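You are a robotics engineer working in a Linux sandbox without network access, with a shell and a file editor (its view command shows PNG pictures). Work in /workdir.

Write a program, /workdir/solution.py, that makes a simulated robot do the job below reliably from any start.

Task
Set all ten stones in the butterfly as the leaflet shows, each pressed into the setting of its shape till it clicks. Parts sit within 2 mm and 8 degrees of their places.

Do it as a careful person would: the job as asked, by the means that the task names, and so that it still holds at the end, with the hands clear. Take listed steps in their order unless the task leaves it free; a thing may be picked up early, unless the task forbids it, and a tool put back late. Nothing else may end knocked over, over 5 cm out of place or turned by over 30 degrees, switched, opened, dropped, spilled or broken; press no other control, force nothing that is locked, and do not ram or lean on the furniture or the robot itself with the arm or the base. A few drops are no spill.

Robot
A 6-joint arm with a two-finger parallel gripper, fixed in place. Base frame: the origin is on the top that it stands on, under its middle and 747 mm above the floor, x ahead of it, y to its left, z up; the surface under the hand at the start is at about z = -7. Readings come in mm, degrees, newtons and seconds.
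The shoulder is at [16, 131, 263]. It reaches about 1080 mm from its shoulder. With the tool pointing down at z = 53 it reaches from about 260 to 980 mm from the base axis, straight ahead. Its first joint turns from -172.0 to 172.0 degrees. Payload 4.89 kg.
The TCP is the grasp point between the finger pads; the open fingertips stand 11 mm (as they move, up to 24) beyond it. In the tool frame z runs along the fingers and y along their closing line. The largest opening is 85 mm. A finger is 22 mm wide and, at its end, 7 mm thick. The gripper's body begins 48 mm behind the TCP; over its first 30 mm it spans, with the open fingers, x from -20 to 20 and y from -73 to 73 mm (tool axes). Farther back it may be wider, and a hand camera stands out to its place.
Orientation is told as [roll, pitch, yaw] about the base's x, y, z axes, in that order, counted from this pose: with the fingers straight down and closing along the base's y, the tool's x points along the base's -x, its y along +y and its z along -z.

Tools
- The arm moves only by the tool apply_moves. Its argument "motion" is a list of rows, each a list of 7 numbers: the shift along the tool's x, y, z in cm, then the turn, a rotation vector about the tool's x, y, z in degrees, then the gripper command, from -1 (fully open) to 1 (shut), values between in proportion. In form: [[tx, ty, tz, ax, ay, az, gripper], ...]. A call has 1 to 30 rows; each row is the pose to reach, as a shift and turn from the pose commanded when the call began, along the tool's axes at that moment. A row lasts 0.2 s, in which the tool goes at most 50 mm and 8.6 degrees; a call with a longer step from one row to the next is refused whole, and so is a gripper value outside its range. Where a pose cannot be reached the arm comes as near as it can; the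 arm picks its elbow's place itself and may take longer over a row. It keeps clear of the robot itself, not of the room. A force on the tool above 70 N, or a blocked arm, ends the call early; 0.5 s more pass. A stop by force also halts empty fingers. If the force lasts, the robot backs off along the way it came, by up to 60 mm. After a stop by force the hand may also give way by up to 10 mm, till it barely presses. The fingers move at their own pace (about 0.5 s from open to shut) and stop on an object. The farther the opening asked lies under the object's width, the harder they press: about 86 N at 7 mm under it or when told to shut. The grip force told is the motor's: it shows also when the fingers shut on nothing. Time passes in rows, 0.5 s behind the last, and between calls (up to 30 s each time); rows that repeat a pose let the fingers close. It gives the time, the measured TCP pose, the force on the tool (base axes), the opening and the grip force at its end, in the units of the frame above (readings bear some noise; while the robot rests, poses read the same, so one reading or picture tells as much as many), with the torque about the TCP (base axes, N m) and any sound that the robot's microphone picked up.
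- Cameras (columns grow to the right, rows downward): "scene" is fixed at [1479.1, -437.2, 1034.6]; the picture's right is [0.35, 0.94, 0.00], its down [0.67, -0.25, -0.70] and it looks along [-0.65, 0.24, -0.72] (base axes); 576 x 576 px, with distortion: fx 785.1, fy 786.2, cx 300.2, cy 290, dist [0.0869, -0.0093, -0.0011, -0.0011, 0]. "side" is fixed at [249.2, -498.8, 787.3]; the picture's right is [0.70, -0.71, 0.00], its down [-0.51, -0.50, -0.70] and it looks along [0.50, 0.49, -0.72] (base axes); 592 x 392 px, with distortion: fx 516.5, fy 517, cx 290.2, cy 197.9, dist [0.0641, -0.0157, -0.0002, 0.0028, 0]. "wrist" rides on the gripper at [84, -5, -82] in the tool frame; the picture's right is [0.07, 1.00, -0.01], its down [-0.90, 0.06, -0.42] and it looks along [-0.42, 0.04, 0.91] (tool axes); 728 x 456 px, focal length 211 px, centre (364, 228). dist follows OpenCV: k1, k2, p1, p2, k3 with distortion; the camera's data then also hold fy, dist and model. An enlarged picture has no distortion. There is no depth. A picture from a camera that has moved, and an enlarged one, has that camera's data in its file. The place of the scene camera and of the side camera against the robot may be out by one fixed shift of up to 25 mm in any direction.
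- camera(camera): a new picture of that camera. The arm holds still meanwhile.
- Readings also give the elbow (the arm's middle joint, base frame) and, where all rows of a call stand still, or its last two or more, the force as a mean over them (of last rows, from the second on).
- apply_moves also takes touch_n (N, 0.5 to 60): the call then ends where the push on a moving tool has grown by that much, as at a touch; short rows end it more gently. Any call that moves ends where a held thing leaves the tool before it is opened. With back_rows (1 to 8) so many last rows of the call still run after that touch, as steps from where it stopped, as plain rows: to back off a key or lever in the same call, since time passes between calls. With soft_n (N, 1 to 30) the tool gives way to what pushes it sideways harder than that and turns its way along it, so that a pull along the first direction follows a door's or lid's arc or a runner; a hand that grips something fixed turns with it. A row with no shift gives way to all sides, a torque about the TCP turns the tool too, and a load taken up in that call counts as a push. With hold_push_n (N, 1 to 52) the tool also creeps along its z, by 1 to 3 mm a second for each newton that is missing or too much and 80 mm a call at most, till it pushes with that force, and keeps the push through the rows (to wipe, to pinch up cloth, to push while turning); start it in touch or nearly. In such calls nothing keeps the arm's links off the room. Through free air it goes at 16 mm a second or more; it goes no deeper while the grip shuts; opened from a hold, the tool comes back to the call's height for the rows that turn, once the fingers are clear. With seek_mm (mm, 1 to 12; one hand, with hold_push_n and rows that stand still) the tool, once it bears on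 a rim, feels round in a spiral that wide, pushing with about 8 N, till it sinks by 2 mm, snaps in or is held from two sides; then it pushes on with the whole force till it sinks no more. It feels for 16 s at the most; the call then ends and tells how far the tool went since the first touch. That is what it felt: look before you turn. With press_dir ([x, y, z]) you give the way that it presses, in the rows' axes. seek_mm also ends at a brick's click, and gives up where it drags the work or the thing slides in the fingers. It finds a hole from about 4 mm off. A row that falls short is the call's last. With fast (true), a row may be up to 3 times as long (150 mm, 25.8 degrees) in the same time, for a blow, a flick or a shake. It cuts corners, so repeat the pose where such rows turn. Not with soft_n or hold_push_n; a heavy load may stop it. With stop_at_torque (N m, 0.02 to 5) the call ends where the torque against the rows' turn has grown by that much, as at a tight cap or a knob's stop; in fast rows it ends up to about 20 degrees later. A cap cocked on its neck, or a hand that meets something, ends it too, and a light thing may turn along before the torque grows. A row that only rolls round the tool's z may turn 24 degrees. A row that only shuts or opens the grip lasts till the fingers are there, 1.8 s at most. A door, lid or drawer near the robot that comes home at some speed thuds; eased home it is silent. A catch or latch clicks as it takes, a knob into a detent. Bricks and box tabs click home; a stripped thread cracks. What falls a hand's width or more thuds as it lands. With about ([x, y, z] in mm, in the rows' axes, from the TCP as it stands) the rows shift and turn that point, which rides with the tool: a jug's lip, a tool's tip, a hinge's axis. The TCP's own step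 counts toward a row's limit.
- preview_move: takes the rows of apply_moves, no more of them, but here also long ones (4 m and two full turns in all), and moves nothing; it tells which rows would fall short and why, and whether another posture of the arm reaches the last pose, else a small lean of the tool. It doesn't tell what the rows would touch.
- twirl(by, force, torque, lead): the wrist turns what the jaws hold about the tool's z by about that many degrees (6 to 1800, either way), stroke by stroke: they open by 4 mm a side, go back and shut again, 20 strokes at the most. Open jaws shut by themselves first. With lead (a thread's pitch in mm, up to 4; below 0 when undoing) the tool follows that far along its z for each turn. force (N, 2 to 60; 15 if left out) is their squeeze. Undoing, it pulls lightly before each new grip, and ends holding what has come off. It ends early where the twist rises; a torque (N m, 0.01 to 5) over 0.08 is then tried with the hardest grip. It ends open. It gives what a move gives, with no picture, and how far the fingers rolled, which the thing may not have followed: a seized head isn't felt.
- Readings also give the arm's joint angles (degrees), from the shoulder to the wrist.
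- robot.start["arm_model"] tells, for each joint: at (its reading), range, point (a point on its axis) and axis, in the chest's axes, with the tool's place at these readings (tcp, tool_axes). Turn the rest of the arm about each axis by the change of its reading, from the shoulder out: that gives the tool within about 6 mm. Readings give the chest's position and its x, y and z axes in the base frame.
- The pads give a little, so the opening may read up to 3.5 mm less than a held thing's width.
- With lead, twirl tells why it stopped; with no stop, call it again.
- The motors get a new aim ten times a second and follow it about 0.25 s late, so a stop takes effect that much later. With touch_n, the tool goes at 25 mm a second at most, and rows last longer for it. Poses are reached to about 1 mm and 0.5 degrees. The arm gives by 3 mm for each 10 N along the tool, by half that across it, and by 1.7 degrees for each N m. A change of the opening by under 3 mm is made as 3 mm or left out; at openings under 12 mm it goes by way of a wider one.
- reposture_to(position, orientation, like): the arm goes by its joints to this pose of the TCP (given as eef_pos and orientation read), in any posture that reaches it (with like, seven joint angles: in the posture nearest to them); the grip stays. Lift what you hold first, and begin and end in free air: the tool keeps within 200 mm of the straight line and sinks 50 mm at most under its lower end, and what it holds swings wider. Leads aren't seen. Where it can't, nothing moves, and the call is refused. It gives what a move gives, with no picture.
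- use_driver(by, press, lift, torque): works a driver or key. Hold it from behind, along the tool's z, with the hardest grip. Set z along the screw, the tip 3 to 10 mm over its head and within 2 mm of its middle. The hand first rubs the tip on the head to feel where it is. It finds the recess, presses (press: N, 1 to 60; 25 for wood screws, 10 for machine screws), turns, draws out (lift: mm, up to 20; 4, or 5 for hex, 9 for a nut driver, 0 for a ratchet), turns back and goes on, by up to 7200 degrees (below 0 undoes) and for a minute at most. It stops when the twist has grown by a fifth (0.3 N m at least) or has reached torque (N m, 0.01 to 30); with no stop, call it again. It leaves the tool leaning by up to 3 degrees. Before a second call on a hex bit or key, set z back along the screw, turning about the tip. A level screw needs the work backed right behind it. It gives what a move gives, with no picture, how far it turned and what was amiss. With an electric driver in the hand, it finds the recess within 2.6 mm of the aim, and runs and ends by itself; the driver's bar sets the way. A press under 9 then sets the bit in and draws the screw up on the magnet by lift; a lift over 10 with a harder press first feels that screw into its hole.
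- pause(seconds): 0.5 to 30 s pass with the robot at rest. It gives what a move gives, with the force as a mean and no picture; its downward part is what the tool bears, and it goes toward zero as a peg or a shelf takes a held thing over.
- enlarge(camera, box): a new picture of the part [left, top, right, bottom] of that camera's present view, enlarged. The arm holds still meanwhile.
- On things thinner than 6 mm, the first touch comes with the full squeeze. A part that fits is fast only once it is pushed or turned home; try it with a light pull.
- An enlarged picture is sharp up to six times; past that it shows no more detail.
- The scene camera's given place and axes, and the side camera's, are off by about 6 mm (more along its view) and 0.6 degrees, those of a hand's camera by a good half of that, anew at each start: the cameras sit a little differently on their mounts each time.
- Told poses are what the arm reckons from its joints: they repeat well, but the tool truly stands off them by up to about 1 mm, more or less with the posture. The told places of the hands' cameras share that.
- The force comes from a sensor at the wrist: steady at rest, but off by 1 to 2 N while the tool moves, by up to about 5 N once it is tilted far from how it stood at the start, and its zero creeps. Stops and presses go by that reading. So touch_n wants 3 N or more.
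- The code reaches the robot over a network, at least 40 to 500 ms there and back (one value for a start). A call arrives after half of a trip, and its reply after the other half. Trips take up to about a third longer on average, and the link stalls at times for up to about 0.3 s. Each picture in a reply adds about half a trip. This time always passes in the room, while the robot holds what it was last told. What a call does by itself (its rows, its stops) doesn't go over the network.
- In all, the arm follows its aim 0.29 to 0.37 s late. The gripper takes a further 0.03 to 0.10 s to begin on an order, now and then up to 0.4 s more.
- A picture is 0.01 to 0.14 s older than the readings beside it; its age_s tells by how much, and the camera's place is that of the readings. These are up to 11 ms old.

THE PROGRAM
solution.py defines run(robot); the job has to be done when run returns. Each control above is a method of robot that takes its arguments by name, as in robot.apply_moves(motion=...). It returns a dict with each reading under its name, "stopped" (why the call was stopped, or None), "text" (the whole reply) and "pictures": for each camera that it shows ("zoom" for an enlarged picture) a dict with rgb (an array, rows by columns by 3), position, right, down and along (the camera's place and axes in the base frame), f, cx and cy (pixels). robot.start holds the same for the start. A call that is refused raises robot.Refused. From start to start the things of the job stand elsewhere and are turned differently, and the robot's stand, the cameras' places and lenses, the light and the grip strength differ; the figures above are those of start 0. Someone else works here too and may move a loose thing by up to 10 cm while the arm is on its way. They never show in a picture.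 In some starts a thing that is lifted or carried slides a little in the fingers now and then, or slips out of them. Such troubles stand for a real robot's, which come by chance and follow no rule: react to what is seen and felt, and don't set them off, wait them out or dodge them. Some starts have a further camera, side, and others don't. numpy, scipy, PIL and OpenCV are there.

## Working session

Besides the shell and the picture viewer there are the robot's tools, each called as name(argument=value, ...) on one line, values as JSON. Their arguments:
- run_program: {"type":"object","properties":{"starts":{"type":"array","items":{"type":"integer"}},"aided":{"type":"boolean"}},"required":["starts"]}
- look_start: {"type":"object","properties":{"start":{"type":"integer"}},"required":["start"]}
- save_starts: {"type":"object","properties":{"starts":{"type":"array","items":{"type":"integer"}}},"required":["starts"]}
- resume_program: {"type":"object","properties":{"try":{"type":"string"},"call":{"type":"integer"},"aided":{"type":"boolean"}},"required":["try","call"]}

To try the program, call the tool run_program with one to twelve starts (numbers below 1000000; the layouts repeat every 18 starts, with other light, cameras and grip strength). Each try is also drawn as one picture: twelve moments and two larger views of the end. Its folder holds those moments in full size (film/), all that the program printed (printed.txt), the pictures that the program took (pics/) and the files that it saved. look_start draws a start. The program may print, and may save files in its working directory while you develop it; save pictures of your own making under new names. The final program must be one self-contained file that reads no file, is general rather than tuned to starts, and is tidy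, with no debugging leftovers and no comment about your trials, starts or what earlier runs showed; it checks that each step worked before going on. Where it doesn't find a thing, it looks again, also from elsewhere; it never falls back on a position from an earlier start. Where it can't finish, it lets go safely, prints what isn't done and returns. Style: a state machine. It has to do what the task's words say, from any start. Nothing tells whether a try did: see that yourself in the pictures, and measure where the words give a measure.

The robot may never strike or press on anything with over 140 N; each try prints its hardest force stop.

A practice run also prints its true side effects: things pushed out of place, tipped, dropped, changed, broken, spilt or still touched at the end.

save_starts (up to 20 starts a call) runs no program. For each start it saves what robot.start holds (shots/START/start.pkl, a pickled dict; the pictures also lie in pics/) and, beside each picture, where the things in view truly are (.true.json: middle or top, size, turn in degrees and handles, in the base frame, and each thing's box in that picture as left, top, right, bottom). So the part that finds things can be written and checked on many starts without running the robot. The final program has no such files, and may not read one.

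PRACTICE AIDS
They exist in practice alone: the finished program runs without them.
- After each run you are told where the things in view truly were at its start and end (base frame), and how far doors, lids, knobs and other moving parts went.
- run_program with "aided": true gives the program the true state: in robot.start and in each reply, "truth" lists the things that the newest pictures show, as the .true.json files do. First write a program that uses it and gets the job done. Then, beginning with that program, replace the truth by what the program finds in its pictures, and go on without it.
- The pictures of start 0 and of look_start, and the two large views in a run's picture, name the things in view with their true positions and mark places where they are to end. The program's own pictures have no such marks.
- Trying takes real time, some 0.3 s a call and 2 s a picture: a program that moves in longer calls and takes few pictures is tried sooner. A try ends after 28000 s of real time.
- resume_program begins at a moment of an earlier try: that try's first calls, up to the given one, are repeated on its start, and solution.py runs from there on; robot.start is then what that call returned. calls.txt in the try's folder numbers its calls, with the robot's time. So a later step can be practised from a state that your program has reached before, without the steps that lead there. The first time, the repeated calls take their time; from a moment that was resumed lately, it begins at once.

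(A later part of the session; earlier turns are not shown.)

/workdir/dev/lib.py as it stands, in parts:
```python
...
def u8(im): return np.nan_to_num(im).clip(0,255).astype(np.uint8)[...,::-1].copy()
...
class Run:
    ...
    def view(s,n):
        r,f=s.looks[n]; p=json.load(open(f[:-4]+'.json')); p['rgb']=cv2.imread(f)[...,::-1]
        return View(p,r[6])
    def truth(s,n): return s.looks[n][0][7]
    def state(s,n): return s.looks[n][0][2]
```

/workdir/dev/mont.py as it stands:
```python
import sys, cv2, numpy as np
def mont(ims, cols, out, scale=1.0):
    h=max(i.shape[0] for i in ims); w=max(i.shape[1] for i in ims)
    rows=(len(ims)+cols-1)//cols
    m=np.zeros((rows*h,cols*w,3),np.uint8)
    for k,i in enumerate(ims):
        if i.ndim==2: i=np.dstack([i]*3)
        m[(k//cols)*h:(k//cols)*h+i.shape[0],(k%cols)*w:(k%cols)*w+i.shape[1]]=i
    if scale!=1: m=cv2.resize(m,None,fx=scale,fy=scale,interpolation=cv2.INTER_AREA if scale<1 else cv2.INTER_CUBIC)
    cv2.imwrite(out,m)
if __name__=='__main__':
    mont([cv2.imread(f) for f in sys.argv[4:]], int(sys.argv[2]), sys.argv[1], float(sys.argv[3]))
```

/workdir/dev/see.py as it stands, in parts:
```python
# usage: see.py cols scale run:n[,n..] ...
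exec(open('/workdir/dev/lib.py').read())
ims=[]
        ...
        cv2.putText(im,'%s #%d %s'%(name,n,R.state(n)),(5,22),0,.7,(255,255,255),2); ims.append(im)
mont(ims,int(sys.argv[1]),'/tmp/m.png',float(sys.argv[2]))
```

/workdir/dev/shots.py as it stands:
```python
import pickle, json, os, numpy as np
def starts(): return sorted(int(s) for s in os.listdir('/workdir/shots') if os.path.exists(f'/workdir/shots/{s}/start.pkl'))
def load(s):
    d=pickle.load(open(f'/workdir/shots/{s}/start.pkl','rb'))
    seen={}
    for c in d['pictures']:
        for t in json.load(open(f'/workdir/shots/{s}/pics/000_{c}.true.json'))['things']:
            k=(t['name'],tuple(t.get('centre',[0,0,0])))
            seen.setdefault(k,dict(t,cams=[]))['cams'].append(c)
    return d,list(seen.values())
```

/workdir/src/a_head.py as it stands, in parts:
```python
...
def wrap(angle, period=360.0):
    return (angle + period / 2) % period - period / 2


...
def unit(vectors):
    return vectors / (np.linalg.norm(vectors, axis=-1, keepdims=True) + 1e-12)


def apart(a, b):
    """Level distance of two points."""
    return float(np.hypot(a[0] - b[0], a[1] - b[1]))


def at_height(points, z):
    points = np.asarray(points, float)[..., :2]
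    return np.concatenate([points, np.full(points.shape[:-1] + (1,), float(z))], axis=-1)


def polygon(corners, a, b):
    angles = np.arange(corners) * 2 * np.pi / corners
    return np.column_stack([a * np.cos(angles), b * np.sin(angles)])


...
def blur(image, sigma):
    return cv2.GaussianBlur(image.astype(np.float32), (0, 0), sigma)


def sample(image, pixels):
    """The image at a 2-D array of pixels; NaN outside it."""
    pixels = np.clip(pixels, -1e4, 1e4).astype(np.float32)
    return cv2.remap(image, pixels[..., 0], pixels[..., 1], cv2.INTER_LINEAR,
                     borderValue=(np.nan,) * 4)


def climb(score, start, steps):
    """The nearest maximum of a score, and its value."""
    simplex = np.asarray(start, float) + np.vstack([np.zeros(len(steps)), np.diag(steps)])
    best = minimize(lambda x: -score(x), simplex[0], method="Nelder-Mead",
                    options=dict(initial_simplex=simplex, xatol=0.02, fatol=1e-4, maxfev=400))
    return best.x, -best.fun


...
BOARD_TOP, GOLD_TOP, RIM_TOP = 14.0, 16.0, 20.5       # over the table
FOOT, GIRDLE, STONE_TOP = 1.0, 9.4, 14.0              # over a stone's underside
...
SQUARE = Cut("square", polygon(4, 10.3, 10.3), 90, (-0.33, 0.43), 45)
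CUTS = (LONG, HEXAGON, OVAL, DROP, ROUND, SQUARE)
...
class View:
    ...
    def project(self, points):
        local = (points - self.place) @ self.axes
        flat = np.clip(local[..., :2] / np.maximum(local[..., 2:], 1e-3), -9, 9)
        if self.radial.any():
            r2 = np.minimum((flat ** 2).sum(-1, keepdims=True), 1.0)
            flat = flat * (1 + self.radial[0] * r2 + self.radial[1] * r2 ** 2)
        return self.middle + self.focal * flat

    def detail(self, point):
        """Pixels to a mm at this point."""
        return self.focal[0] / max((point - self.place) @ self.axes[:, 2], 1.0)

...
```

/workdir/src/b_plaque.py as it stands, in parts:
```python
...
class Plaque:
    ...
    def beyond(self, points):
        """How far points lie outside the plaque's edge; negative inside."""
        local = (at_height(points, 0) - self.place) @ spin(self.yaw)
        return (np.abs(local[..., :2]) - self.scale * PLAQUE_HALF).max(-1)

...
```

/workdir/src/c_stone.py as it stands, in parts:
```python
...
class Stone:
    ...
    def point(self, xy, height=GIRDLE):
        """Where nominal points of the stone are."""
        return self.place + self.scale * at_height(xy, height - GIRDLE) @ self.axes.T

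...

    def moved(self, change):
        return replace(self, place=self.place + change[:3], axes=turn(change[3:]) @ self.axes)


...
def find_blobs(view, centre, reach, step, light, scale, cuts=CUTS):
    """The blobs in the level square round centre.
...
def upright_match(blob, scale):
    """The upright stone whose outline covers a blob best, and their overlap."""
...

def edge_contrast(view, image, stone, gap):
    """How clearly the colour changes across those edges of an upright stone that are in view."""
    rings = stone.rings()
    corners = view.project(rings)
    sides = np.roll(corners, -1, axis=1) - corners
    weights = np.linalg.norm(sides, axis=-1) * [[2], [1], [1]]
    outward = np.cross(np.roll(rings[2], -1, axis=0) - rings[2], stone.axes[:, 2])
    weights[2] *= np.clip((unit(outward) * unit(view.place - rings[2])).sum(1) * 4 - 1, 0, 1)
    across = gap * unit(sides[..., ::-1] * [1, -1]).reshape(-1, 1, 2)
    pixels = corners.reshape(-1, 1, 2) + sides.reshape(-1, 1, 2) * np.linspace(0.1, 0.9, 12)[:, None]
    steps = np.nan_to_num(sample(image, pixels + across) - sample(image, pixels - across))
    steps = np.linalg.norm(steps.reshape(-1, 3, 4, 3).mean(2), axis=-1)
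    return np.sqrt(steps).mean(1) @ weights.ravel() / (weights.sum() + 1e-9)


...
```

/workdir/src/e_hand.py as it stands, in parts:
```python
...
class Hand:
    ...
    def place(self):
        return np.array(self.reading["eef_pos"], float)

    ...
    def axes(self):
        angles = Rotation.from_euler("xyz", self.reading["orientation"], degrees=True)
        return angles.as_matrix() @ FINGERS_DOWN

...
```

run_program(starts=[1,7,8,13], aided=true)

```text
start 1: the program ran to its end; ended at 598 s after 446 calls; force stops 0; side effects: none; picture: runs/021_start1/film.png
truly, at the start (base frame, mm): butterfly plaque middle [642.0, 63.0, 6.0], turned 10.0 degrees; long stone middle [766.0, -107.0, 3.0], turned -24.0 degrees; hexagon stone middle [542.0, -135.0, 3.0], turned -12.0 degrees; oval stone middle [817.0, 20.0, 3.0], turned -65.0 degrees; oval stone middle [498.0, -101.0, 3.0], turned -71.0 degrees; drop stone middle [716.0, -61.0, 3.0], turned 121.0 degrees; drop stone middle [460.0, 97.0, 3.0], turned -5.0 degrees; round stone middle [388.0, -25.0, 3.0], turned 83.0 degrees; round stone middle [508.0, -187.0, 3.0], turned -91.0 degrees; square stone middle [693.0, -120.0, 3.0], turned -117.0 degrees; square stone middle [798.0, 253.0, 3.0], turned 140.0 degrees; candle cup middle [351.0, 34.0, 17.0], turned 45.0 degrees; lab beaker middle [377.0, -139.0, 43.0], turned -97.0 degrees; toadstool figure middle [349.0, 120.0, 28.0], turned 45.0 degrees; leaflet middle [549.0, 321.0, 124.0], turned -4.0 degrees; clover figure middle [307.0, 79.0, 29.0], turned 45.0 degrees
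truly, at the end (base frame, mm): butterfly plaque middle [642.0, 63.0, 6.0], turned 10.0 degrees; long stone middle [639.0, 124.0, 17.0], turned 124.0 degrees; hexagon stone middle [542.0, -135.0, 3.0], turned -12.0 degrees; oval stone middle [708.0, 74.0, 18.0], turned -144.0 degrees; oval stone middle [772.0, -148.0, 3.0], turned -178.0 degrees; drop stone middle [716.0, -61.0, 3.0], turned 121.0 degrees; drop stone middle [491.0, 3.0, 3.0], turned -4.0 degrees; round stone middle [651.0, -146.0, 4.0], turned -46.0 degrees; round stone middle [711.0, 106.0, 20.0], turned -42.0 degrees; square stone middle [549.0, -150.0, 3.0], turned 99.0 degrees; square stone middle [605.0, 120.0, 17.0], turned -65.0 degrees; leaflet middle [549.0, 321.0, 124.0], turned -4.0 degrees; toadstool figure middle [349.0, 120.0, 28.0], turned 45.0 degrees; candle cup middle [351.0, 34.0, 17.0], turned 45.0 degrees; clover figure middle [307.0, 79.0, 29.0], turned 45.0 degrees; fish figure middle [305.0, 164.0, 25.0], turned 45.0 degrees

start 7: the program ran to its end; ended at 567 s after 453 calls; force stops 0; side effects: bf drop1 was dropped, not set down; picture: runs/021_start7/film.png
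truly, at the start (base frame, mm): butterfly plaque middle [649.0, 143.0, 3.0], turned 175.0 degrees; long stone middle [543.0, -3.0, 0.0], turned 123.0 degrees; hexagon stone middle [687.0, 0.0, 0.0], turned 120.0 degrees; oval stone middle [470.0, 55.0, 0.0], turned -98.0 degrees; oval stone middle [809.0, 89.0, 0.0], turned 82.0 degrees; drop stone middle [358.0, 22.0, 0.0], turned 17.0 degrees; drop stone middle [581.0, -75.0, 0.0], turned -10.0 degrees; round stone middle [873.0, 77.0, 0.0], turned 61.0 degrees; round stone middle [343.0, 173.0, 0.0], turned -173.0 degrees; square stone middle [798.0, -60.0, 0.0], turned 37.0 degrees; square stone middle [448.0, -21.0, 0.0], turned 21.0 degrees; resin bottle middle [308.0, -109.0, 43.0], turned 96.0 degrees
truly, at the end (base frame, mm): butterfly plaque middle [649.0, 143.0, 3.0], turned 175.0 degrees; long stone middle [671.0, 153.0, 17.0], turned -177.0 degrees; hexagon stone middle [832.0, 27.0, 1.0], turned 164.0 degrees; oval stone middle [615.0, 246.0, 9.0], turned -127.0 degrees; oval stone middle [778.0, -26.0, 0.0], turned 46.0 degrees; drop stone middle [700.0, 226.0, 15.0], turned -4.0 degrees; drop stone middle [721.0, 15.0, 0.0], turned 32.0 degrees; round stone middle [688.0, -59.0, 3.0], turned 108.0 degrees; round stone middle [312.0, 267.0, 1.0], turned -14.0 degrees; square stone middle [798.0, -60.0, 0.0], turned 37.0 degrees; square stone middle [389.0, 50.0, 0.0], turned 28.0 degrees; resin bottle middle [308.0, -109.0, 43.0], turned 96.0 degrees; toadstool figure middle [272.0, 146.0, 26.0], turned -4.0 degrees; candle cup middle [208.0, 86.0, 14.0], turned -4.0 degrees; fish figure middle [276.0, 209.0, 23.0], turned -4.0 degrees; clover figure middle [212.0, 150.0, 26.0], turned -4.0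 degrees

start 8: the program ran to its end; ended at 667 s after 477 calls; force stops 0; side effects: none; picture: runs/021_start8/film.png
truly, at the start (base frame, mm): butterfly plaque middle [650.0, 94.0, 4.0], turned 8.0 degrees; long stone middle [610.0, -119.0, 1.0], turned -11.0 degrees; hexagon stone middle [868.0, 30.0, 1.0], turned 20.0 degrees; oval stone middle [439.0, -61.0, 1.0], turned 32.0 degrees; oval stone middle [859.0, -42.0, 1.0], turned 100.0 degrees; drop stone middle [634.0, -72.0, 1.0], turned -58.0 degrees; drop stone middle [480.0, 92.0, 1.0], turned -140.0 degrees; round stone middle [783.0, -49.0, 1.0], turned -112.0 degrees; round stone middle [896.0, 3.0, 1.0], turned 160.0 degrees; square stone middle [806.0, 43.0, 1.0], turned -2.0 degrees; square stone middle [575.0, -60.0, 1.0], turned 84.0 degrees; resin bottle middle [300.0, -176.0, 44.0], turned -12.0 degrees
truly, at the end (base frame, mm): butterfly plaque middle [650.0, 94.0, 4.0], turned 8.0 degrees; long stone middle [664.0, 158.0, 15.0], turned -14.0 degrees; hexagon stone middle [828.0, -69.0, 2.0], turned -84.0 degrees; oval stone middle [712.0, 97.0, 18.0], turned 58.0 degrees; oval stone middle [782.0, -65.0, 1.0], turned -124.0 degrees; drop stone middle [627.0, 51.0, 22.0], turned -120.0 degrees; drop stone middle [816.0, -24.0, 2.0], turned -163.0 degrees; round stone middle [673.0, -91.0, 1.0], turned 102.0 degrees; round stone middle [716.0, 151.0, 18.0], turned 139.0 degrees; square stone middle [489.0, -67.0, 1.0], turned 15.0 degrees; square stone middle [599.0, 137.0, 18.0], turned 8.0 degrees; leaflet middle [717.0, 329.0, 120.0], turned 0.0 degrees; lab beaker middle [389.0, 263.0, 41.0], turned -152.0 degrees; toadstool figure middle [306.0,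 98.0, 28.0], turned 3.0 degrees; fish figure middle [302.0, 163.0, 25.0], turned 3.0 degrees; candle middle [273.0, 223.0, 39.0], turned 3.0 degrees

start 13: the program ran to its end; ended at 793 s after 513 calls; force stops 0; side effects: bf hexagon0 on the floor; bf oval0 on the floor; bf round1 on the floor; bf square0 on the floor; bf oval0 was dropped, not set down; picture: runs/021_start13/film.png
truly, at the start (base frame, mm): butterfly plaque middle [698.0, -16.0, 3.0], turned 61.0 degrees; long stone middle [645.0, 144.0, 0.0], turned -135.0 degrees; hexagon stone middle [521.0, -129.0, 0.0], turned 81.0 degrees; oval stone middle [855.0, -58.0, 0.0], turned -82.0 degrees; oval stone middle [549.0, -27.0, 0.0], turned -97.0 degrees; drop stone middle [498.0, 85.0, 0.0], turned 74.0 degrees; drop stone middle [905.0, 169.0, 0.0], turned 169.0 degrees; round stone middle [478.0, -106.0, 0.0], turned -144.0 degrees; round stone middle [896.0, -97.0, 0.0], turned -3.0 degrees; square stone middle [868.0, 24.0, 0.0], turned -144.0 degrees; square stone middle [410.0, 132.0, 0.0], turned -7.0 degrees; lab beaker middle [310.0, -63.0, 40.0], turned 116.0 degrees; candle cup middle [281.0, 45.0, 16.0], turned 2.0 degrees; toadstool figure middle [343.0, 115.0, 28.0], turned 2.0 degrees; candle cup middle [217.0, 43.0, 16.0], turned 2.0 degrees; clover figure middle [279.0, 113.0, 29.0], turned 2.0 degrees
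truly, at the end (base frame, mm): butterfly plaque middle [748.0, 22.0, 3.0], turned 60.0 degrees; long stone middle [750.0, 63.0, 18.0], turned 149.0 degrees; hexagon stone middle [901.0, -561.0, -740.0], turned 44.0 degrees; oval stone middle [825.0, -159.0, -740.0], turned -164.0 degrees; oval stone middle [811.0, 77.0, 15.0], turned -120.0 degrees; drop stone middle [829.0, -30.0, 0.0], turned -46.0 degrees; drop stone middle [905.0, 169.0, 0.0], turned 170.0 degrees; round stone middle [890.0, 161.0, 1.0], turned 172.0 degrees; round stone middle [1255.0, -51.0, -740.0], turned 140.0 degrees; square stone middle [671.0, -222.0, -740.0], turned -12.0 degrees; square stone middle [675.0, 1.0, 16.0], turned -117.0 degrees; leaflet middle [670.0, 363.0, 125.0], turned -1.0 degrees; toadstool figure middle [343.0, 115.0, 28.0], turned 2.0 degrees; lab beaker middle [310.0, -63.0, 40.0], turned 116.0 degrees; fish figure middle [341.0, 184.0, 25.0], turned 2.0 degrees; candle cup middle [281.0, 45.0, 16.0], turned 2.0 degrees
```

```bash
cd /workdir && cat >> dev/lib.py <<'EOF'
def staged():
    for name in sorted(os.path.basename(d) for d in glob.glob('/workdir/runs/021_start*')):
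        R=Run(name); G={}
        for n in R.looks:
            if R.state(n).startswith('study'): G.setdefault(R.state(n),[]).append(n)
        for k,ns in G.items():
            w=k.split(); c=np.array(eval(k[k.index('['):k.index(']')+1]))
            if c[2]>-50: yield R,[x for x in CUTS if x.name==w[1]][0],c,float(w[-1]),ns
EOF
cat > /tmp/t.py <<'EOF'
exec(open('/workdir/dev/lib.py').read())
ims=[];tl=[]
for R,cut,c,tilt,ns in staged():
    tl.append((cut.name[:3],tilt))
    if tilt<5: continue
    for n in ns[:2]:
        v=R.view(n); p=v.project(c).round().astype(int).clip(130,v.size-130); im=u8(v.rgb[p[1]-130:p[1]+130,p[0]-130:p[0]+130]); cv2.putText(im,'%s %s %d'%(R.dir[-2:],cut.name,tilt),(3,20),0,.7,(255,255,255),2); ims.append(im)
print(tl); mont(ims,8,'/tmp/m.png',0.72)
EOF
python3 /tmp/t.py
```

```text
[('lon', 0.0), ('hex', 0.0), ('ova', 9.0), ('ova', 180.0), ('dro', 0.0), ('dro', 0.0), ('rou', 90.0), ('rou', 131.0), ('squ', 129.0), ('squ', 90.0), ('lon', 9.0), ('ova', 6.0), ('dro', 180.0), ('dro', 0.0), ('rou', 90.0), ('squ', 90.0), ('lon', 0.0), ('hex', 90.0), ('ova', 51.0), ('ova', 0.0), ('dro', 0.0), ('dro', 0.0), ('rou', 58.0), ('rou', 90.0), ('squ', 0.0), ('squ', 0.0), ('lon', 0.0), ('hex', 90.0), ('ova', 0.0), ('ova', 180.0), ('dro', 5.0), ('dro', 90.0), ('rou', 0.0), ('rou', 90.0), ('squ', 0.0), ('squ', 90.0)]
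```

View /tmp/m.png

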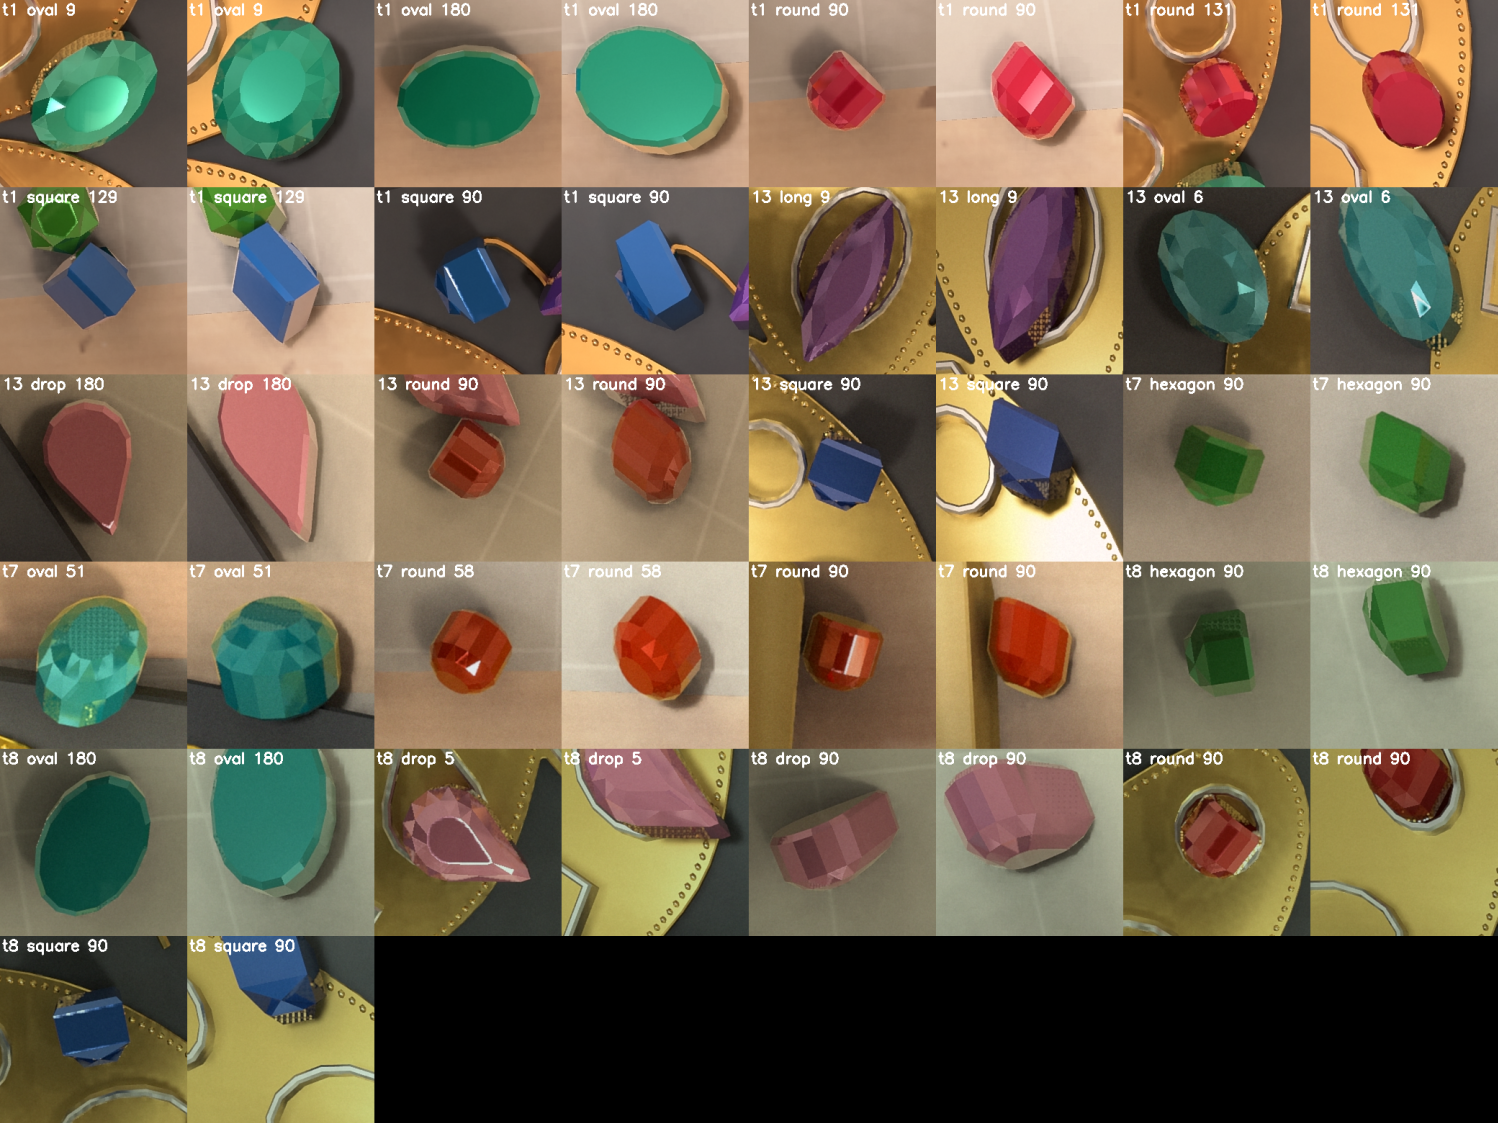

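```bash
cd /workdir && python3 - <<'EOF'
p='/workdir/src/c_stone.py'
s=open(p).read()
i=s.index('def edge_contrast')
s=s[:i]+'''def edge_contrast(view, image, gap, stone):
    """How clearly the colour changes across those edges of a stone that are in view."""
    rings = stone.rings()
    onward, eye = np.roll(rings, -1, axis=1), unit(view.place - rings)
    flanks = (unit(np.cross(onward[1:] - rings[1:], rings[:2] - rings[1:])) * eye[1:]).sum(-1)
    top = eye[:1] @ stone.axes[:, 2]
    facing = np.clip(4 * np.vstack([top, flanks, -top]) - 1, 0, 1)
    weights = np.vstack([np.maximum(facing[:3], facing[1:]) * [[2], [1], [1]],
                         np.clip(-20 * flanks * np.roll(flanks, 1, axis=1), 0, 1)])
    corners = view.project(rings)
    starts = np.vstack([corners, corners[:2]]).reshape(-1, 1, 2)
    sides = np.vstack([np.roll(corners, -1, axis=1), corners[1:]]).reshape(-1, 1, 2) - starts
    weights = weights.ravel() * np.linalg.norm(sides, axis=-1).ravel()
    across = gap * unit(sides[..., ::-1] * [1, -1])
    pixels = starts + sides * np.linspace(0.1, 0.9, 12)[:, None]
    steps = np.nan_to_num(sample(image, pixels + across) - sample(image, pixels - across))
    steps = np.linalg.norm(steps.reshape(-1, 3, 4, 3).mean(2), axis=-1)
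    return np.sqrt(steps).mean(1) @ weights / (weights.sum() + 1e-9)


def fit_stone(views, guesses, freedoms, blurs=(0.5, 0.25, 0.12)):
    """The stone that fits the pictures' edges best, going on from these guesses, and how
    much its edges stand out from their surroundings.

    Each row of freedoms is a shift and a turn that the stone may make, in any amount.
    """
    def contrast(stone):
        return sum(edge_contrast(*picture, stone) for picture in zip(views, images, gaps))

    for softness in blurs:
        gaps = [max(softness * view.detail(guesses[0].place), 0.9) for view in views]
        images = [blur(np.log(view.rgb + 20), gap) for view, gap in zip(views, gaps)]
        fits = []
        for guess in guesses:
            amounts, best = climb(lambda x: contrast(guess.moved(x @ freedoms)),
                                  np.zeros(len(freedoms)), np.full(len(freedoms), softness))
            fits.append((best, guess.moved(amounts @ freedoms)))
        fits.sort(key=lambda fit: -fit[0])
        guesses = [stone for _, stone in fits[:max(3, len(fits) // 2)]]
    best, stone = fits[0]
    beside = [contrast(stone.moved(np.r_[shift, 0, 0, 0, 0])) for shift in polygon(8, 1.2, 1.2)]
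    return stone, best / (np.mean(beside) + 1e-9)


ANYHOW = np.diag([1, 1, 1, 5, 5, 5.0])
ON_A_TOP = ANYHOW[[0, 1, 5]]


def silhouette_matches(views, blobs, scale, count=16):
    """The poses of a stone, lying anyhow, that best give its blobs in several views."""
    cut, directions = blobs[0].cut, polygon(24, 1, 1)
    eyes = np.array([view.place for view in views])
    rays = unit(np.array([blob.place for blob in blobs]) - eyes)
    square = np.eye(3) - rays[:, :, None] * rays[:, None, :]
    middle = np.linalg.solve(square.sum(0), np.einsum("vij,vj->i", square, eyes))
    corners = Stone(cut, np.zeros(3), np.eye(3), scale).rings().reshape(-1, 3)

    def misfit(points):
        shadows = [eye + (points - eye) * (blob.place[2] - eye[2]) / (points - eye)[..., 2:]
                   for eye, blob in zip(eyes, blobs)]
        return np.concatenate([(shadow[..., :2] @ directions.T).max(-2)
                               - (blob.hull @ directions.T).max(0)
                               for shadow, blob in zip(shadows, blobs)], axis=-1)

    slopes = misfit(middle + np.eye(3)[:, None]) - misfit(middle[None])
    attitudes = Rotation.from_euler("ZYZ", [
        (heading, tilt, twist) for tilt in range(0, 181, 15)
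        for heading in np.arange(0, 360, 15 / max(np.sin(np.radians(tilt)), 0.01))
        for twist in np.arange(0, cut.period, min(15, cut.period / 2))], degrees=True).as_matrix()
    places = middle - attitudes @ corners.mean(0)
    errors = misfit(places[:, None] + corners @ attitudes.transpose(0, 2, 1))
    shifts = errors @ np.linalg.pinv(slopes)
    matches = []
    for k in np.argsort((errors - shifts @ slopes).std(1)):
        if len(matches) < count and all(attitudes[k, :, 2] @ other.axes[:, 2] < 0.93
                                        for other in matches):
            matches.append(Stone(cut, places[k] - shifts[k], attitudes[k], scale))
    return matches


'''
open(p,'w').write(s)
EOF
cat > dev/t_pose.py <<'EOF'
exec(open('/workdir/dev/lib.py').read())
ims=[]
for R,cut,c,tilt,ns in staged():
    t0=time.time(); views=[R.view(n) for n in ns]; S=R.plaque.scale
    lvl=at_height(c,R.table+S*(GIRDLE+GOLD_TOP*(R.plaque.beyond(c)<0)))
    pairs=[]
    for v in views:
        b=[b for b in find_blobs(v,lvl,36,.25,R.light,S,[cut]) if b.merit>.25]
        if b: pairs.append((v,min(b,key=lambda b:apart(b.place,c))))
    if len(pairs)<2: print(R.dir[-2:],cut.name,tilt,'blobs',len(pairs)); continue
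    g=silhouette_matches(*zip(*pairs),S); st,sh=fit_stone(views,g,ANYHOW)
    u,ov=upright_match(pairs[0][1],S); u,ush=fit_stone(views[:1],[u],ON_A_TOP)
    k=int(np.argmax([x.axes[:,2]@st.axes[:,2] for x in g]))
    print(R.dir[-2:],cut.name,tilt,'n',len(pairs),'-> tilt %.0f sharp %.2f rank %d'%(st.tilt,sh,k),(st.point((0,0),7)-c).round(1),'| upright ov %.2f sh %.2f'%(ov,ush),'%.0fs'%(time.time()-t0),'BAD' if abs(st.tilt-tilt)>8 else '',flush=True)
    if abs(st.tilt-tilt)>8:
        for v in views:
            im=u8(v.rgb)
            for ring in v.project(st.rings()): cv2.polylines(im,[np.round(ring*16).astype(np.int32)],True,(0,255,255),1,cv2.LINE_AA,4)
            p=v.project(c).round().astype(int).clip(130,v.size-130); ims.append(im[p[1]-130:p[1]+130,p[0]-130:p[0]+130])
if ims: mont(ims,8,'/tmp/m.png',0.72)
EOF
python3 dev/t_pose.py
```

```text
t1 long 0.0 n 4 -> tilt 178 sharp 1.85 rank 1 [-0.5 -0.6 -3.8] | upright ov 0.93 sh 1.58 6s BAD
t1 hexagon 0.0 n 4 -> tilt 178 sharp 2.06 rank 14 [-0.2  0.  -4.2] | upright ov 0.94 sh 2.41 6s BAD
t1 oval 9.0 n 4 -> tilt 171 sharp 2.28 rank 2 [-0.7  0.5 -3.1] | upright ov 0.94 sh 1.69 6s BAD
t1 oval 180.0 n 4 -> tilt 180 sharp 1.99 rank 2 [ 0.1 -0.2 -0.4] | upright ov 0.98 sh 1.50 7s 
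t1 drop 0.0 n 4 -> tilt 180 sharp 1.92 rank 1 [ 0.   0.4 -3.6] | upright ov 0.98 sh 2.22 6s BAD
t1 drop 0.0 n 4 -> tilt 178 sharp 1.77 rank 5 [-0.2 -0.3 -3.8] | upright ov 0.98 sh 1.97 6s BAD
t1 round 90.0 n 4 -> tilt 91 sharp 1.87 rank 0 [-0.3 -0.1 -0.3] | upright ov 0.89 sh 1.13 6s 
t1 round 131.0 n 4 -> tilt 134 sharp 1.89 rank 0 [-0.6 -0.4 -0.6] | upright ov 0.78 sh 1.26 7s 
t1 square 129.0 n 4 -> tilt 131 sharp 1.91 rank 0 [-0.4 -0.3  0.7] | upright ov 0.87 sh 1.50 5s 
t1 square 90.0 n 4 -> tilt 84 sharp 1.57 rank 0 [ 0.6 -0.2 -0. ] | upright ov 0.81 sh 1.95 5s 
13 long 9.0 n 4 -> tilt 167 sharp 1.56 rank 5 [ 1. -1. -3.] | upright ov 0.94 sh 1.58 6s BAD
13 oval 6.0 n 4 -> tilt 174 sharp 2.22 rank 8 [ 0.8  0.4 -1.6] | upright ov 0.97 sh 2.01 6s BAD
13 drop 180.0 n 4 -> tilt 167 sharp 1.73 rank 7 [-0.   0.4  2.1] | upright ov 0.96 sh 1.64 6s BAD
13 drop 0.0 n 4 -> tilt 118 sharp 1.23 rank 0 [-7.4 -3.3  0.7] | upright ov 0.57 sh 1.37 7s BAD
13 round 90.0 n 4 -> tilt 92 sharp 1.84 rank 5 [1.5 0.3 1.3] | upright ov 0.75 sh 1.21 7s 
13 square 90.0 n 4 -> tilt 92 sharp 2.18 rank 0 [ 0.9 -0.1  0.9] | upright ov 0.84 sh 1.61 6s 
t7 long 0.0 n 4 -> tilt 180 sharp 1.86 rank 0 [ 0.2  0.4 -3. ] | upright ov 0.95 sh 2.21 7s BAD
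t7 hexagon 90.0 n 4 -> tilt 91 sharp 2.14 rank 0 [ 0.1 -0.1  0.2] | upright ov 0.83 sh 1.46 5s 
t7 oval 51.0 n 4 -> tilt 51 sharp 1.90 rank 1 [-0.4  0.4  0.6] | upright ov 0.91 sh 1.26 6s 
t7 oval 0.0 n 4 -> tilt 180 sharp 2.22 rank 7 [ 0.4  0.2 -3.1] | upright ov 0.97 sh 2.53 6s BAD
t7 drop 0.0 n 4 -> tilt 180 sharp 2.01 rank 5 [-0.   0.3 -3.4] | upright ov 0.96 sh 2.57 6s BAD
t7 drop 0.0 n 4 -> tilt 180 sharp 1.97 rank 0 [-0.1  0.3 -3.5] | upright ov 0.98 sh 2.33 6s BAD
t7 round 58.0 n 4 -> tilt 58 sharp 2.01 rank 0 [-0.3 -0.2  0.7] | upright ov 0.89 sh 1.24 6s 
t7 round 90.0 n 4 -> tilt 93 sharp 1.73 rank 0 [-0.3  0.6  0.2] | upright ov 0.86 sh 1.21 6s 
t7 square 0.0 n 4 -> tilt 178 sharp 1.87 rank 3 [ 0.4  0.4 -3.7] | upright ov 0.93 sh 2.20 6s BAD
t7 square 0.0 n 4 -> tilt 178 sharp 2.12 rank 4 [ 0.8  0.1 -3.8] | upright ov 0.95 sh 2.03 6s BAD
t8 long 0.0 n 4 -> tilt 129 sharp 1.32 rank 14 [-4.3 -1.2 -7. ] | upright ov 0.97 sh 2.18 6s BAD
t8 hexagon 90.0 n 4 -> tilt 92 sharp 1.74 rank 5 [0.4 0.2 0.6] | upright ov 0.84 sh 1.40 6s 
t8 oval 0.0 n 4 -> tilt 180 sharp 2.25 rank 9 [-0.1 -0.2 -4.3] | upright ov 0.98 sh 2.42 6s BAD
t8 oval 180.0 n 4 -> tilt 180 sharp 2.07 rank 7 [-0.6  0.   0.1] | upright ov 0.99 sh 1.43 6s 
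t8 drop 5.0 n 4 -> tilt 173 sharp 1.41 rank 6 [ 1.  -1.7 -8.5] | upright ov 0.79 sh 1.79 6s BAD
t8 drop 90.0 n 4 -> tilt 90 sharp 1.95 rank 0 [-0.3 -0.3  0.4] | upright ov 0.77 sh 1.25 6s 
t8 round 0.0 n 4 -> tilt 176 sharp 2.26 rank 10 [ 0.4 -0.1 -3. ] | upright ov 0.97 sh 2.57 6s BAD
t8 round 90.0 n 4 -> tilt 158 sharp 1.46 rank 6 [ 1.6  1.2 -1.8] | upright ov 0.87 sh 1.20 6s BAD
t8 square 0.0 n 4 -> tilt 178 sharp 2.27 rank 8 [-0.1 -0.3 -3.5] | upright ov 0.96 sh 2.51 6s BAD
t8 square 90.0 n 4 -> tilt 93 sharp 1.87 rank 0 [-0.1 -0.  -0.1] | upright ov 0.87 sh 1.80 5s 
```

```bash
cd /workdir && python3 - <<'EOF'
p='/workdir/src/c_stone.py'
s=open(p).read()
i=s.index('def edge_contrast'); j=s.index('ANYHOW = ')
s=s[:i]+'''def edge_steps(view, image, gap, stone, aside=0.0):
    """By how much the colour changes across a stone's edges, or a few gaps aside from them,
    and how much of each edge is in view."""
    rings = stone.rings()
    onward, eye = np.roll(rings, -1, axis=1), unit(view.place - rings)
    flanks = (unit(np.cross(onward[1:] - rings[1:], rings[:2] - rings[1:])) * eye[1:]).sum(-1)
    top = eye[:1] @ stone.axes[:, 2]
    facing = np.clip(4 * np.vstack([top, flanks, -top]) - 1, 0, 1)
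    shown = np.vstack([np.maximum(facing[:3], facing[1:]) * [[2], [1], [1]],
                       np.clip(-20 * flanks * np.roll(flanks, 1, axis=1), 0, 1)])
    corners = view.project(rings)
    starts = np.vstack([corners, corners[:2]]).reshape(-1, 1, 2)
    sides = np.vstack([np.roll(corners, -1, axis=1), corners[1:]]).reshape(-1, 1, 2) - starts
    across = gap * unit(sides[..., ::-1] * [1, -1])
    pixels = starts + sides * np.linspace(0.1, 0.9, 12)[:, None] + aside * across
    steps = np.nan_to_num(sample(image, pixels + across) - sample(image, pixels - across))
    return (np.linalg.norm(steps.reshape(-1, 3, 4, 3).mean(2), axis=-1),
            shown.ravel() * np.linalg.norm(sides, axis=-1).ravel())


def fit_stone(views, guesses, freedoms, blurs=(0.5, 0.25, 0.12), floor=-np.inf):
    """The stone that fits the pictures' edges best, going on from these guesses, and how
    much its edges stand out from their surroundings: 0 for not at all, 1 at the most.

    Each row of freedoms is a shift and a turn that the stone may make, in any amount.
    """
    def contrast(stone):
        edges = [edge_steps(*picture, stone) for picture in pictures]
        return sum(np.sqrt(steps).mean(1) @ lengths / (lengths.sum() + 1e-9)
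                   for steps, lengths in edges)

    def judged(stone):
        total = length = 1e-9
        for picture in pictures:
            (on, lengths), (left, _), (right, _) = (edge_steps(*picture, stone, aside)
                                                    for aside in (0, -ASIDE, ASIDE))
            beside = (left + right) / 2
            total += ((on - beside) / (on + beside + EPS)).mean(1) @ lengths
            length += lengths.sum()
        sunk = max(floor - 1.5 - stone.corners()[:, 2].min(), 0)
        return total - (BASE + 0.1 * sunk) * length, stone, total / length

    for softness in blurs:
        gaps = [max(softness * view.detail(guesses[0].place), 0.9) for view in views]
        pictures = [(view, blur(np.log(view.rgb + 20), gap), gap) for view, gap in zip(views, gaps)]
        fits = []
        for guess in guesses:
            amounts, _ = climb(lambda x: contrast(guess.moved(x @ freedoms)),
                               np.zeros(len(freedoms)), np.full(len(freedoms), softness))
            fits.append(judged(guess.moved(amounts @ freedoms)))
        fits.sort(key=lambda fit: -fit[0])
        guesses = [fit[1] for fit in fits[:max(3, len(fits) * 2 // 3)]]
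    global FITS; FITS = fits
    return fits[0][1:]

ASIDE, EPS, BASE = 4, 0.02, 0.1
'''+s[j:]
s=s.replace('''    def moved(self''','''    def corners(self):
        """Those of its rings and of its underside."""
        return np.vstack([*self.rings(), self.point(0.9 * self.cut.outline, 0)])

    def moved(self''')
s=s.replace('''        if len(matches) < count and all(attitudes[k, :, 2] @ other.axes[:, 2] < 0.93
''','''        if len(matches) < count and all(attitudes[k, :, 2] @ other.axes[:, 2] < 0.9
''')
open(p,'w').write(s)
p='/workdir/dev/t_pose.py'
s=open(p).read()
s=s.replace("st,sh=fit_stone(views,g,ANYHOW)\n","\n").replace("    k=int(","    g=g+[u]; st,sh=fit_stone(views,g,ANYHOW,floor=R.table+14*S*(R.plaque.beyond(c)<-12))\n    k=int(")
s=s.replace("'%.0fs'%(time.time()-t0)","'%.0f vs %.0f'%(FITS[0][0],max([f[0] for f in FITS if f[1].axes[:,2]@st.axes[:,2]<.8]+[0])),'%.0fs'%(time.time()-t0)")
open(p,'w').write(s)
EOF
python3 dev/t_pose.py
```

```text
t1 long 0.0 n 4 -> tilt 0 sharp 0.45 rank 16 [-0.6 -0.4 -0.1] | upright ov 0.93 sh 0.21 1522 vs 217 8s 
t1 hexagon 0.0 n 4 -> tilt 0 sharp 0.49 rank 16 [-0.2  0.2 -0.6] | upright ov 0.94 sh 0.63 1044 vs 161 7s 
t1 oval 9.0 n 4 -> tilt 9 sharp 0.67 rank 0 [-0.3  0.1  0.5] | upright ov 0.94 sh 0.20 2496 vs 979 7s 
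t1 oval 180.0 n 4 -> tilt 179 sharp 0.55 rank 2 [ 0.1 -0.1 -0.4] | upright ov 0.98 sh 0.22 1013 vs 740 9s 
t1 drop 0.0 n 4 -> tilt 0 sharp 0.56 rank 0 [ 0.   0.4 -0.1] | upright ov 0.98 sh 0.54 1799 vs 566 7s 
t1 drop 0.0 n 4 -> tilt 1 sharp 0.46 rank 16 [-0.1 -0.2 -0.1] | upright ov 0.98 sh 0.34 1412 vs 0 7s 
t1 round 90.0 n 4 -> tilt 91 sharp 0.52 rank 0 [-0.3 -0.2 -0.3] | upright ov 0.89 sh -0.00 604 vs 0 8s 
t1 round 131.0 n 4 -> tilt 134 sharp 0.38 rank 0 [-0.6 -0.4 -0.6] | upright ov 0.78 sh 0.02 442 vs 205 8s 
t1 square 129.0 n 4 -> tilt 131 sharp 0.45 rank 0 [-0.4 -0.3  0.7] | upright ov 0.87 sh 0.05 763 vs 603 6s 
t1 square 90.0 n 4 -> tilt 84 sharp 0.26 rank 0 [ 0.6 -0.2 -0. ] | upright ov 0.81 sh 0.17 329 vs 219 6s 
13 long 9.0 n 4 -> tilt 10 sharp 0.41 rank 0 [1.  0.  1.1] | upright ov 0.94 sh 0.38 1452 vs 606 7s 
13 oval 6.0 n 4 -> tilt 6 sharp 0.56 rank 6 [0.8 0.8 1.9] | upright ov 0.97 sh 0.38 2123 vs 963 7s 
13 drop 180.0 n 4 -> tilt 169 sharp 0.28 rank 6 [0.1 0.1 2.2] | upright ov 0.96 sh 0.15 411 vs 14 7s BAD
13 drop 0.0 n 4 -> tilt 146 sharp 0.07 rank 15 [-6.2 -1.8  3.5] | upright ov 0.57 sh 0.16 -66 vs 0 7s BAD
13 round 90.0 n 4 -> tilt 92 sharp 0.51 rank 5 [1.5 0.3 1.3] | upright ov 0.75 sh 0.04 602 vs 99 8s 
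13 square 90.0 n 4 -> tilt 92 sharp 0.56 rank 0 [ 0.9 -0.1  0.8] | upright ov 0.84 sh 0.25 847 vs 460 6s 
t7 long 0.0 n 4 -> tilt 1 sharp 0.51 rank 16 [0.2 0.4 0.9] | upright ov 0.95 sh 0.62 2032 vs 948 7s 
t7 hexagon 90.0 n 4 -> tilt 91 sharp 0.52 rank 0 [ 0.1 -0.1  0.2] | upright ov 0.83 sh 0.16 849 vs 390 6s 
t7 oval 51.0 n 4 -> tilt 51 sharp 0.47 rank 1 [-0.4  0.4  0.6] | upright ov 0.91 sh 0.03 1202 vs 204 7s 
t7 oval 0.0 n 4 -> tilt 1 sharp 0.58 rank 16 [0.4 0.2 0.7] | upright ov 0.97 sh 0.71 2291 vs 679 7s 
t7 drop 0.0 n 4 -> tilt 1 sharp 0.53 rank 16 [0.  0.4 0.5] | upright ov 0.96 sh 0.65 1811 vs 817 8s 
t7 drop 0.0 n 4 -> tilt 0 sharp 0.53 rank 16 [-0.1  0.3  0.3] | upright ov 0.98 sh 0.70 1842 vs 537 7s 
t7 round 58.0 n 4 -> tilt 58 sharp 0.50 rank 0 [-0.2 -0.2  0.8] | upright ov 0.89 sh 0.07 821 vs 338 7s 
t7 round 90.0 n 4 -> tilt 93 sharp 0.36 rank 0 [-0.1  0.6  0.3] | upright ov 0.86 sh 0.06 377 vs 0 7s 
t7 square 0.0 n 4 -> tilt 1 sharp 0.56 rank 16 [0.2 0.4 0.4] | upright ov 0.93 sh 0.65 1397 vs 84 6s 
t7 square 0.0 n 4 -> tilt 3 sharp 0.37 rank 8 [0.7 0.4 0.5] | upright ov 0.95 sh 0.37 812 vs 126 6s 
t8 long 0.0 n 4 -> tilt 0 sharp 0.35 rank 16 [0.  0.6 0.4] | upright ov 0.97 sh 0.40 1252 vs 0 7s 
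t8 hexagon 90.0 n 4 -> tilt 92 sharp 0.44 rank 5 [0.4 0.2 0.5] | upright ov 0.84 sh 0.09 719 vs 216 6s 
t8 oval 0.0 n 4 -> tilt 0 sharp 0.47 rank 16 [-0.1 -0.2 -0.6] | upright ov 0.98 sh 0.59 1760 vs 0 7s 
t8 oval 180.0 n 4 -> tilt 179 sharp 0.53 rank 7 [-0.5  0.   0.1] | upright ov 0.99 sh 0.20 1038 vs 747 8s 
t8 drop 5.0 n 4 -> tilt 6 sharp 0.29 rank 16 [ 0.3 -0.4 -0.2] | upright ov 0.79 sh 0.26 770 vs 0 7s 
t8 drop 90.0 n 4 -> tilt 90 sharp 0.44 rank 0 [-0.3 -0.3  0.4] | upright ov 0.77 sh 0.07 818 vs 411 6s 
t8 round 0.0 n 4 -> tilt 0 sharp 0.65 rank 16 [0.1 0.2 0.7] | upright ov 0.97 sh 0.74 1430 vs 411 7s 
t8 round 90.0 n 4 -> tilt 158 sharp 0.16 rank 6 [ 1.6  1.2 -1.8] | upright ov 0.87 sh 0.06 88 vs 0 7s BAD
t8 square 0.0 n 4 -> tilt 1 sharp 0.51 rank 16 [-0.2 -0.2  0.5] | upright ov 0.96 sh 0.59 1251 vs 304 6s 
t8 square 90.0 n 4 -> tilt 93 sharp 0.40 rank 0 [-0.1 -0.  -0.1] | upright ov 0.87 sh 0.28 601 vs 360 6s 
```

```bash
cd /workdir && cat > /tmp/t.py <<'EOF'
exec(open('/workdir/dev/lib.py').read())
D={}
for name in ('019_start2','019_start3','019_start4','020_start8','020_start10','020_start12','020_start11'):
    R=Run(name); k=0; prev=''
    for n in sorted(R.fits):
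        f=R.fits[n]; k=k+1 if f[2]==prev else 0; prev=f[2]; cut=[c for c in CUTS if c.name==f[3]][0]
        if f[2]=='align' and k>1: continue
        st=Stone(cut,f[4],f[5],f[6]); s2,sh=fit_stone([R.view(n)],[st],ON_A_TOP)
        T=min([t for t in R.truth(n) if f[3] in t['name']],key=lambda t:apart(t['centre'],st.place))
        D.setdefault((f[2],k),[]).append((round(sh,2),name[9:],n,cut.name[:3],apart(s2.place,st.place),abs(wrap(st.yaw-T['yaw'],cut.period/(2 if cut is SQUARE else 1))),abs(wrap(s2.yaw-T['yaw'],cut.period/(2 if cut is SQUARE else 1)))))
for k,v in D.items():
    v.sort(); a=np.array([x[4:] for x in v if x[3]!='rou' and x[0]>.15]); print(k,len(v),[(float(x[0]),)+x[1:4] for x in v[:5]],'med',v[len(v)//2][0],np.percentile(a,[50,99],axis=0).round(2).tolist())
EOF
python3 /tmp/t.py
```

```text
('locate', 0) 70 [(0.14, '2', 207, 'ova'), (0.31, '4', 410, 'squ'), (0.36, '12', 501, 'squ'), (0.36, '3', 221, 'dro'), (0.42, '12', 392, 'rou')] med 0.66 [[0.01, 0.27, 0.28], [0.03, 0.77, 0.78]]
('grasp', 0) 70 [(0.08, '8', 362, 'squ'), (0.42, '8', 253, 'dro'), (0.44, '10', 286, 'ova'), (0.46, '3', 355, 'squ'), (0.47, '2', 420, 'squ')] med 0.61 [[0.01, 0.27, 0.21], [0.13, 0.91, 0.89]]
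('grasp', 1) 69 [(0.31, '10', 289, 'ova'), (0.54, '3', 258, 'dro'), (0.6, '12', 399, 'rou'), (0.6, '3', 228, 'dro'), (0.61, '11', 108, 'lon')] med 0.69 [[0.02, 0.24, 0.23], [0.09, 1.72, 1.24]]
('grasp', 2) 68 [(0.37, '11', 168, 'ova'), (0.41, '10', 184, 'hex'), (0.43, '11', 139, 'hex'), (0.43, '2', 152, 'hex'), (0.44, '11', 197, 'ova')] med 0.55 [[0.02, 0.37, 0.34], [0.4, 2.72, 1.57]]
('align', 0) 66 [(0.36, '11', 144, 'hex'), (0.4, '3', 367, 'squ'), (0.41, '3', 408, 'squ'), (0.43, '12', 265, 'hex'), (0.43, '4', 146, 'hex')] med 0.56 [[0.02, 0.24, 0.26], [0.08, 1.31, 1.22]]
('align', 1) 66 [(0.39, '11', 148, 'hex'), (0.39, '4', 150, 'hex'), (0.4, '10', 571, 'squ'), (0.4, '3', 371, 'squ'), (0.41, '2', 161, 'hex')] med 0.55 [[0.02, 0.33, 0.3], [0.09, 2.22, 1.41]]
```

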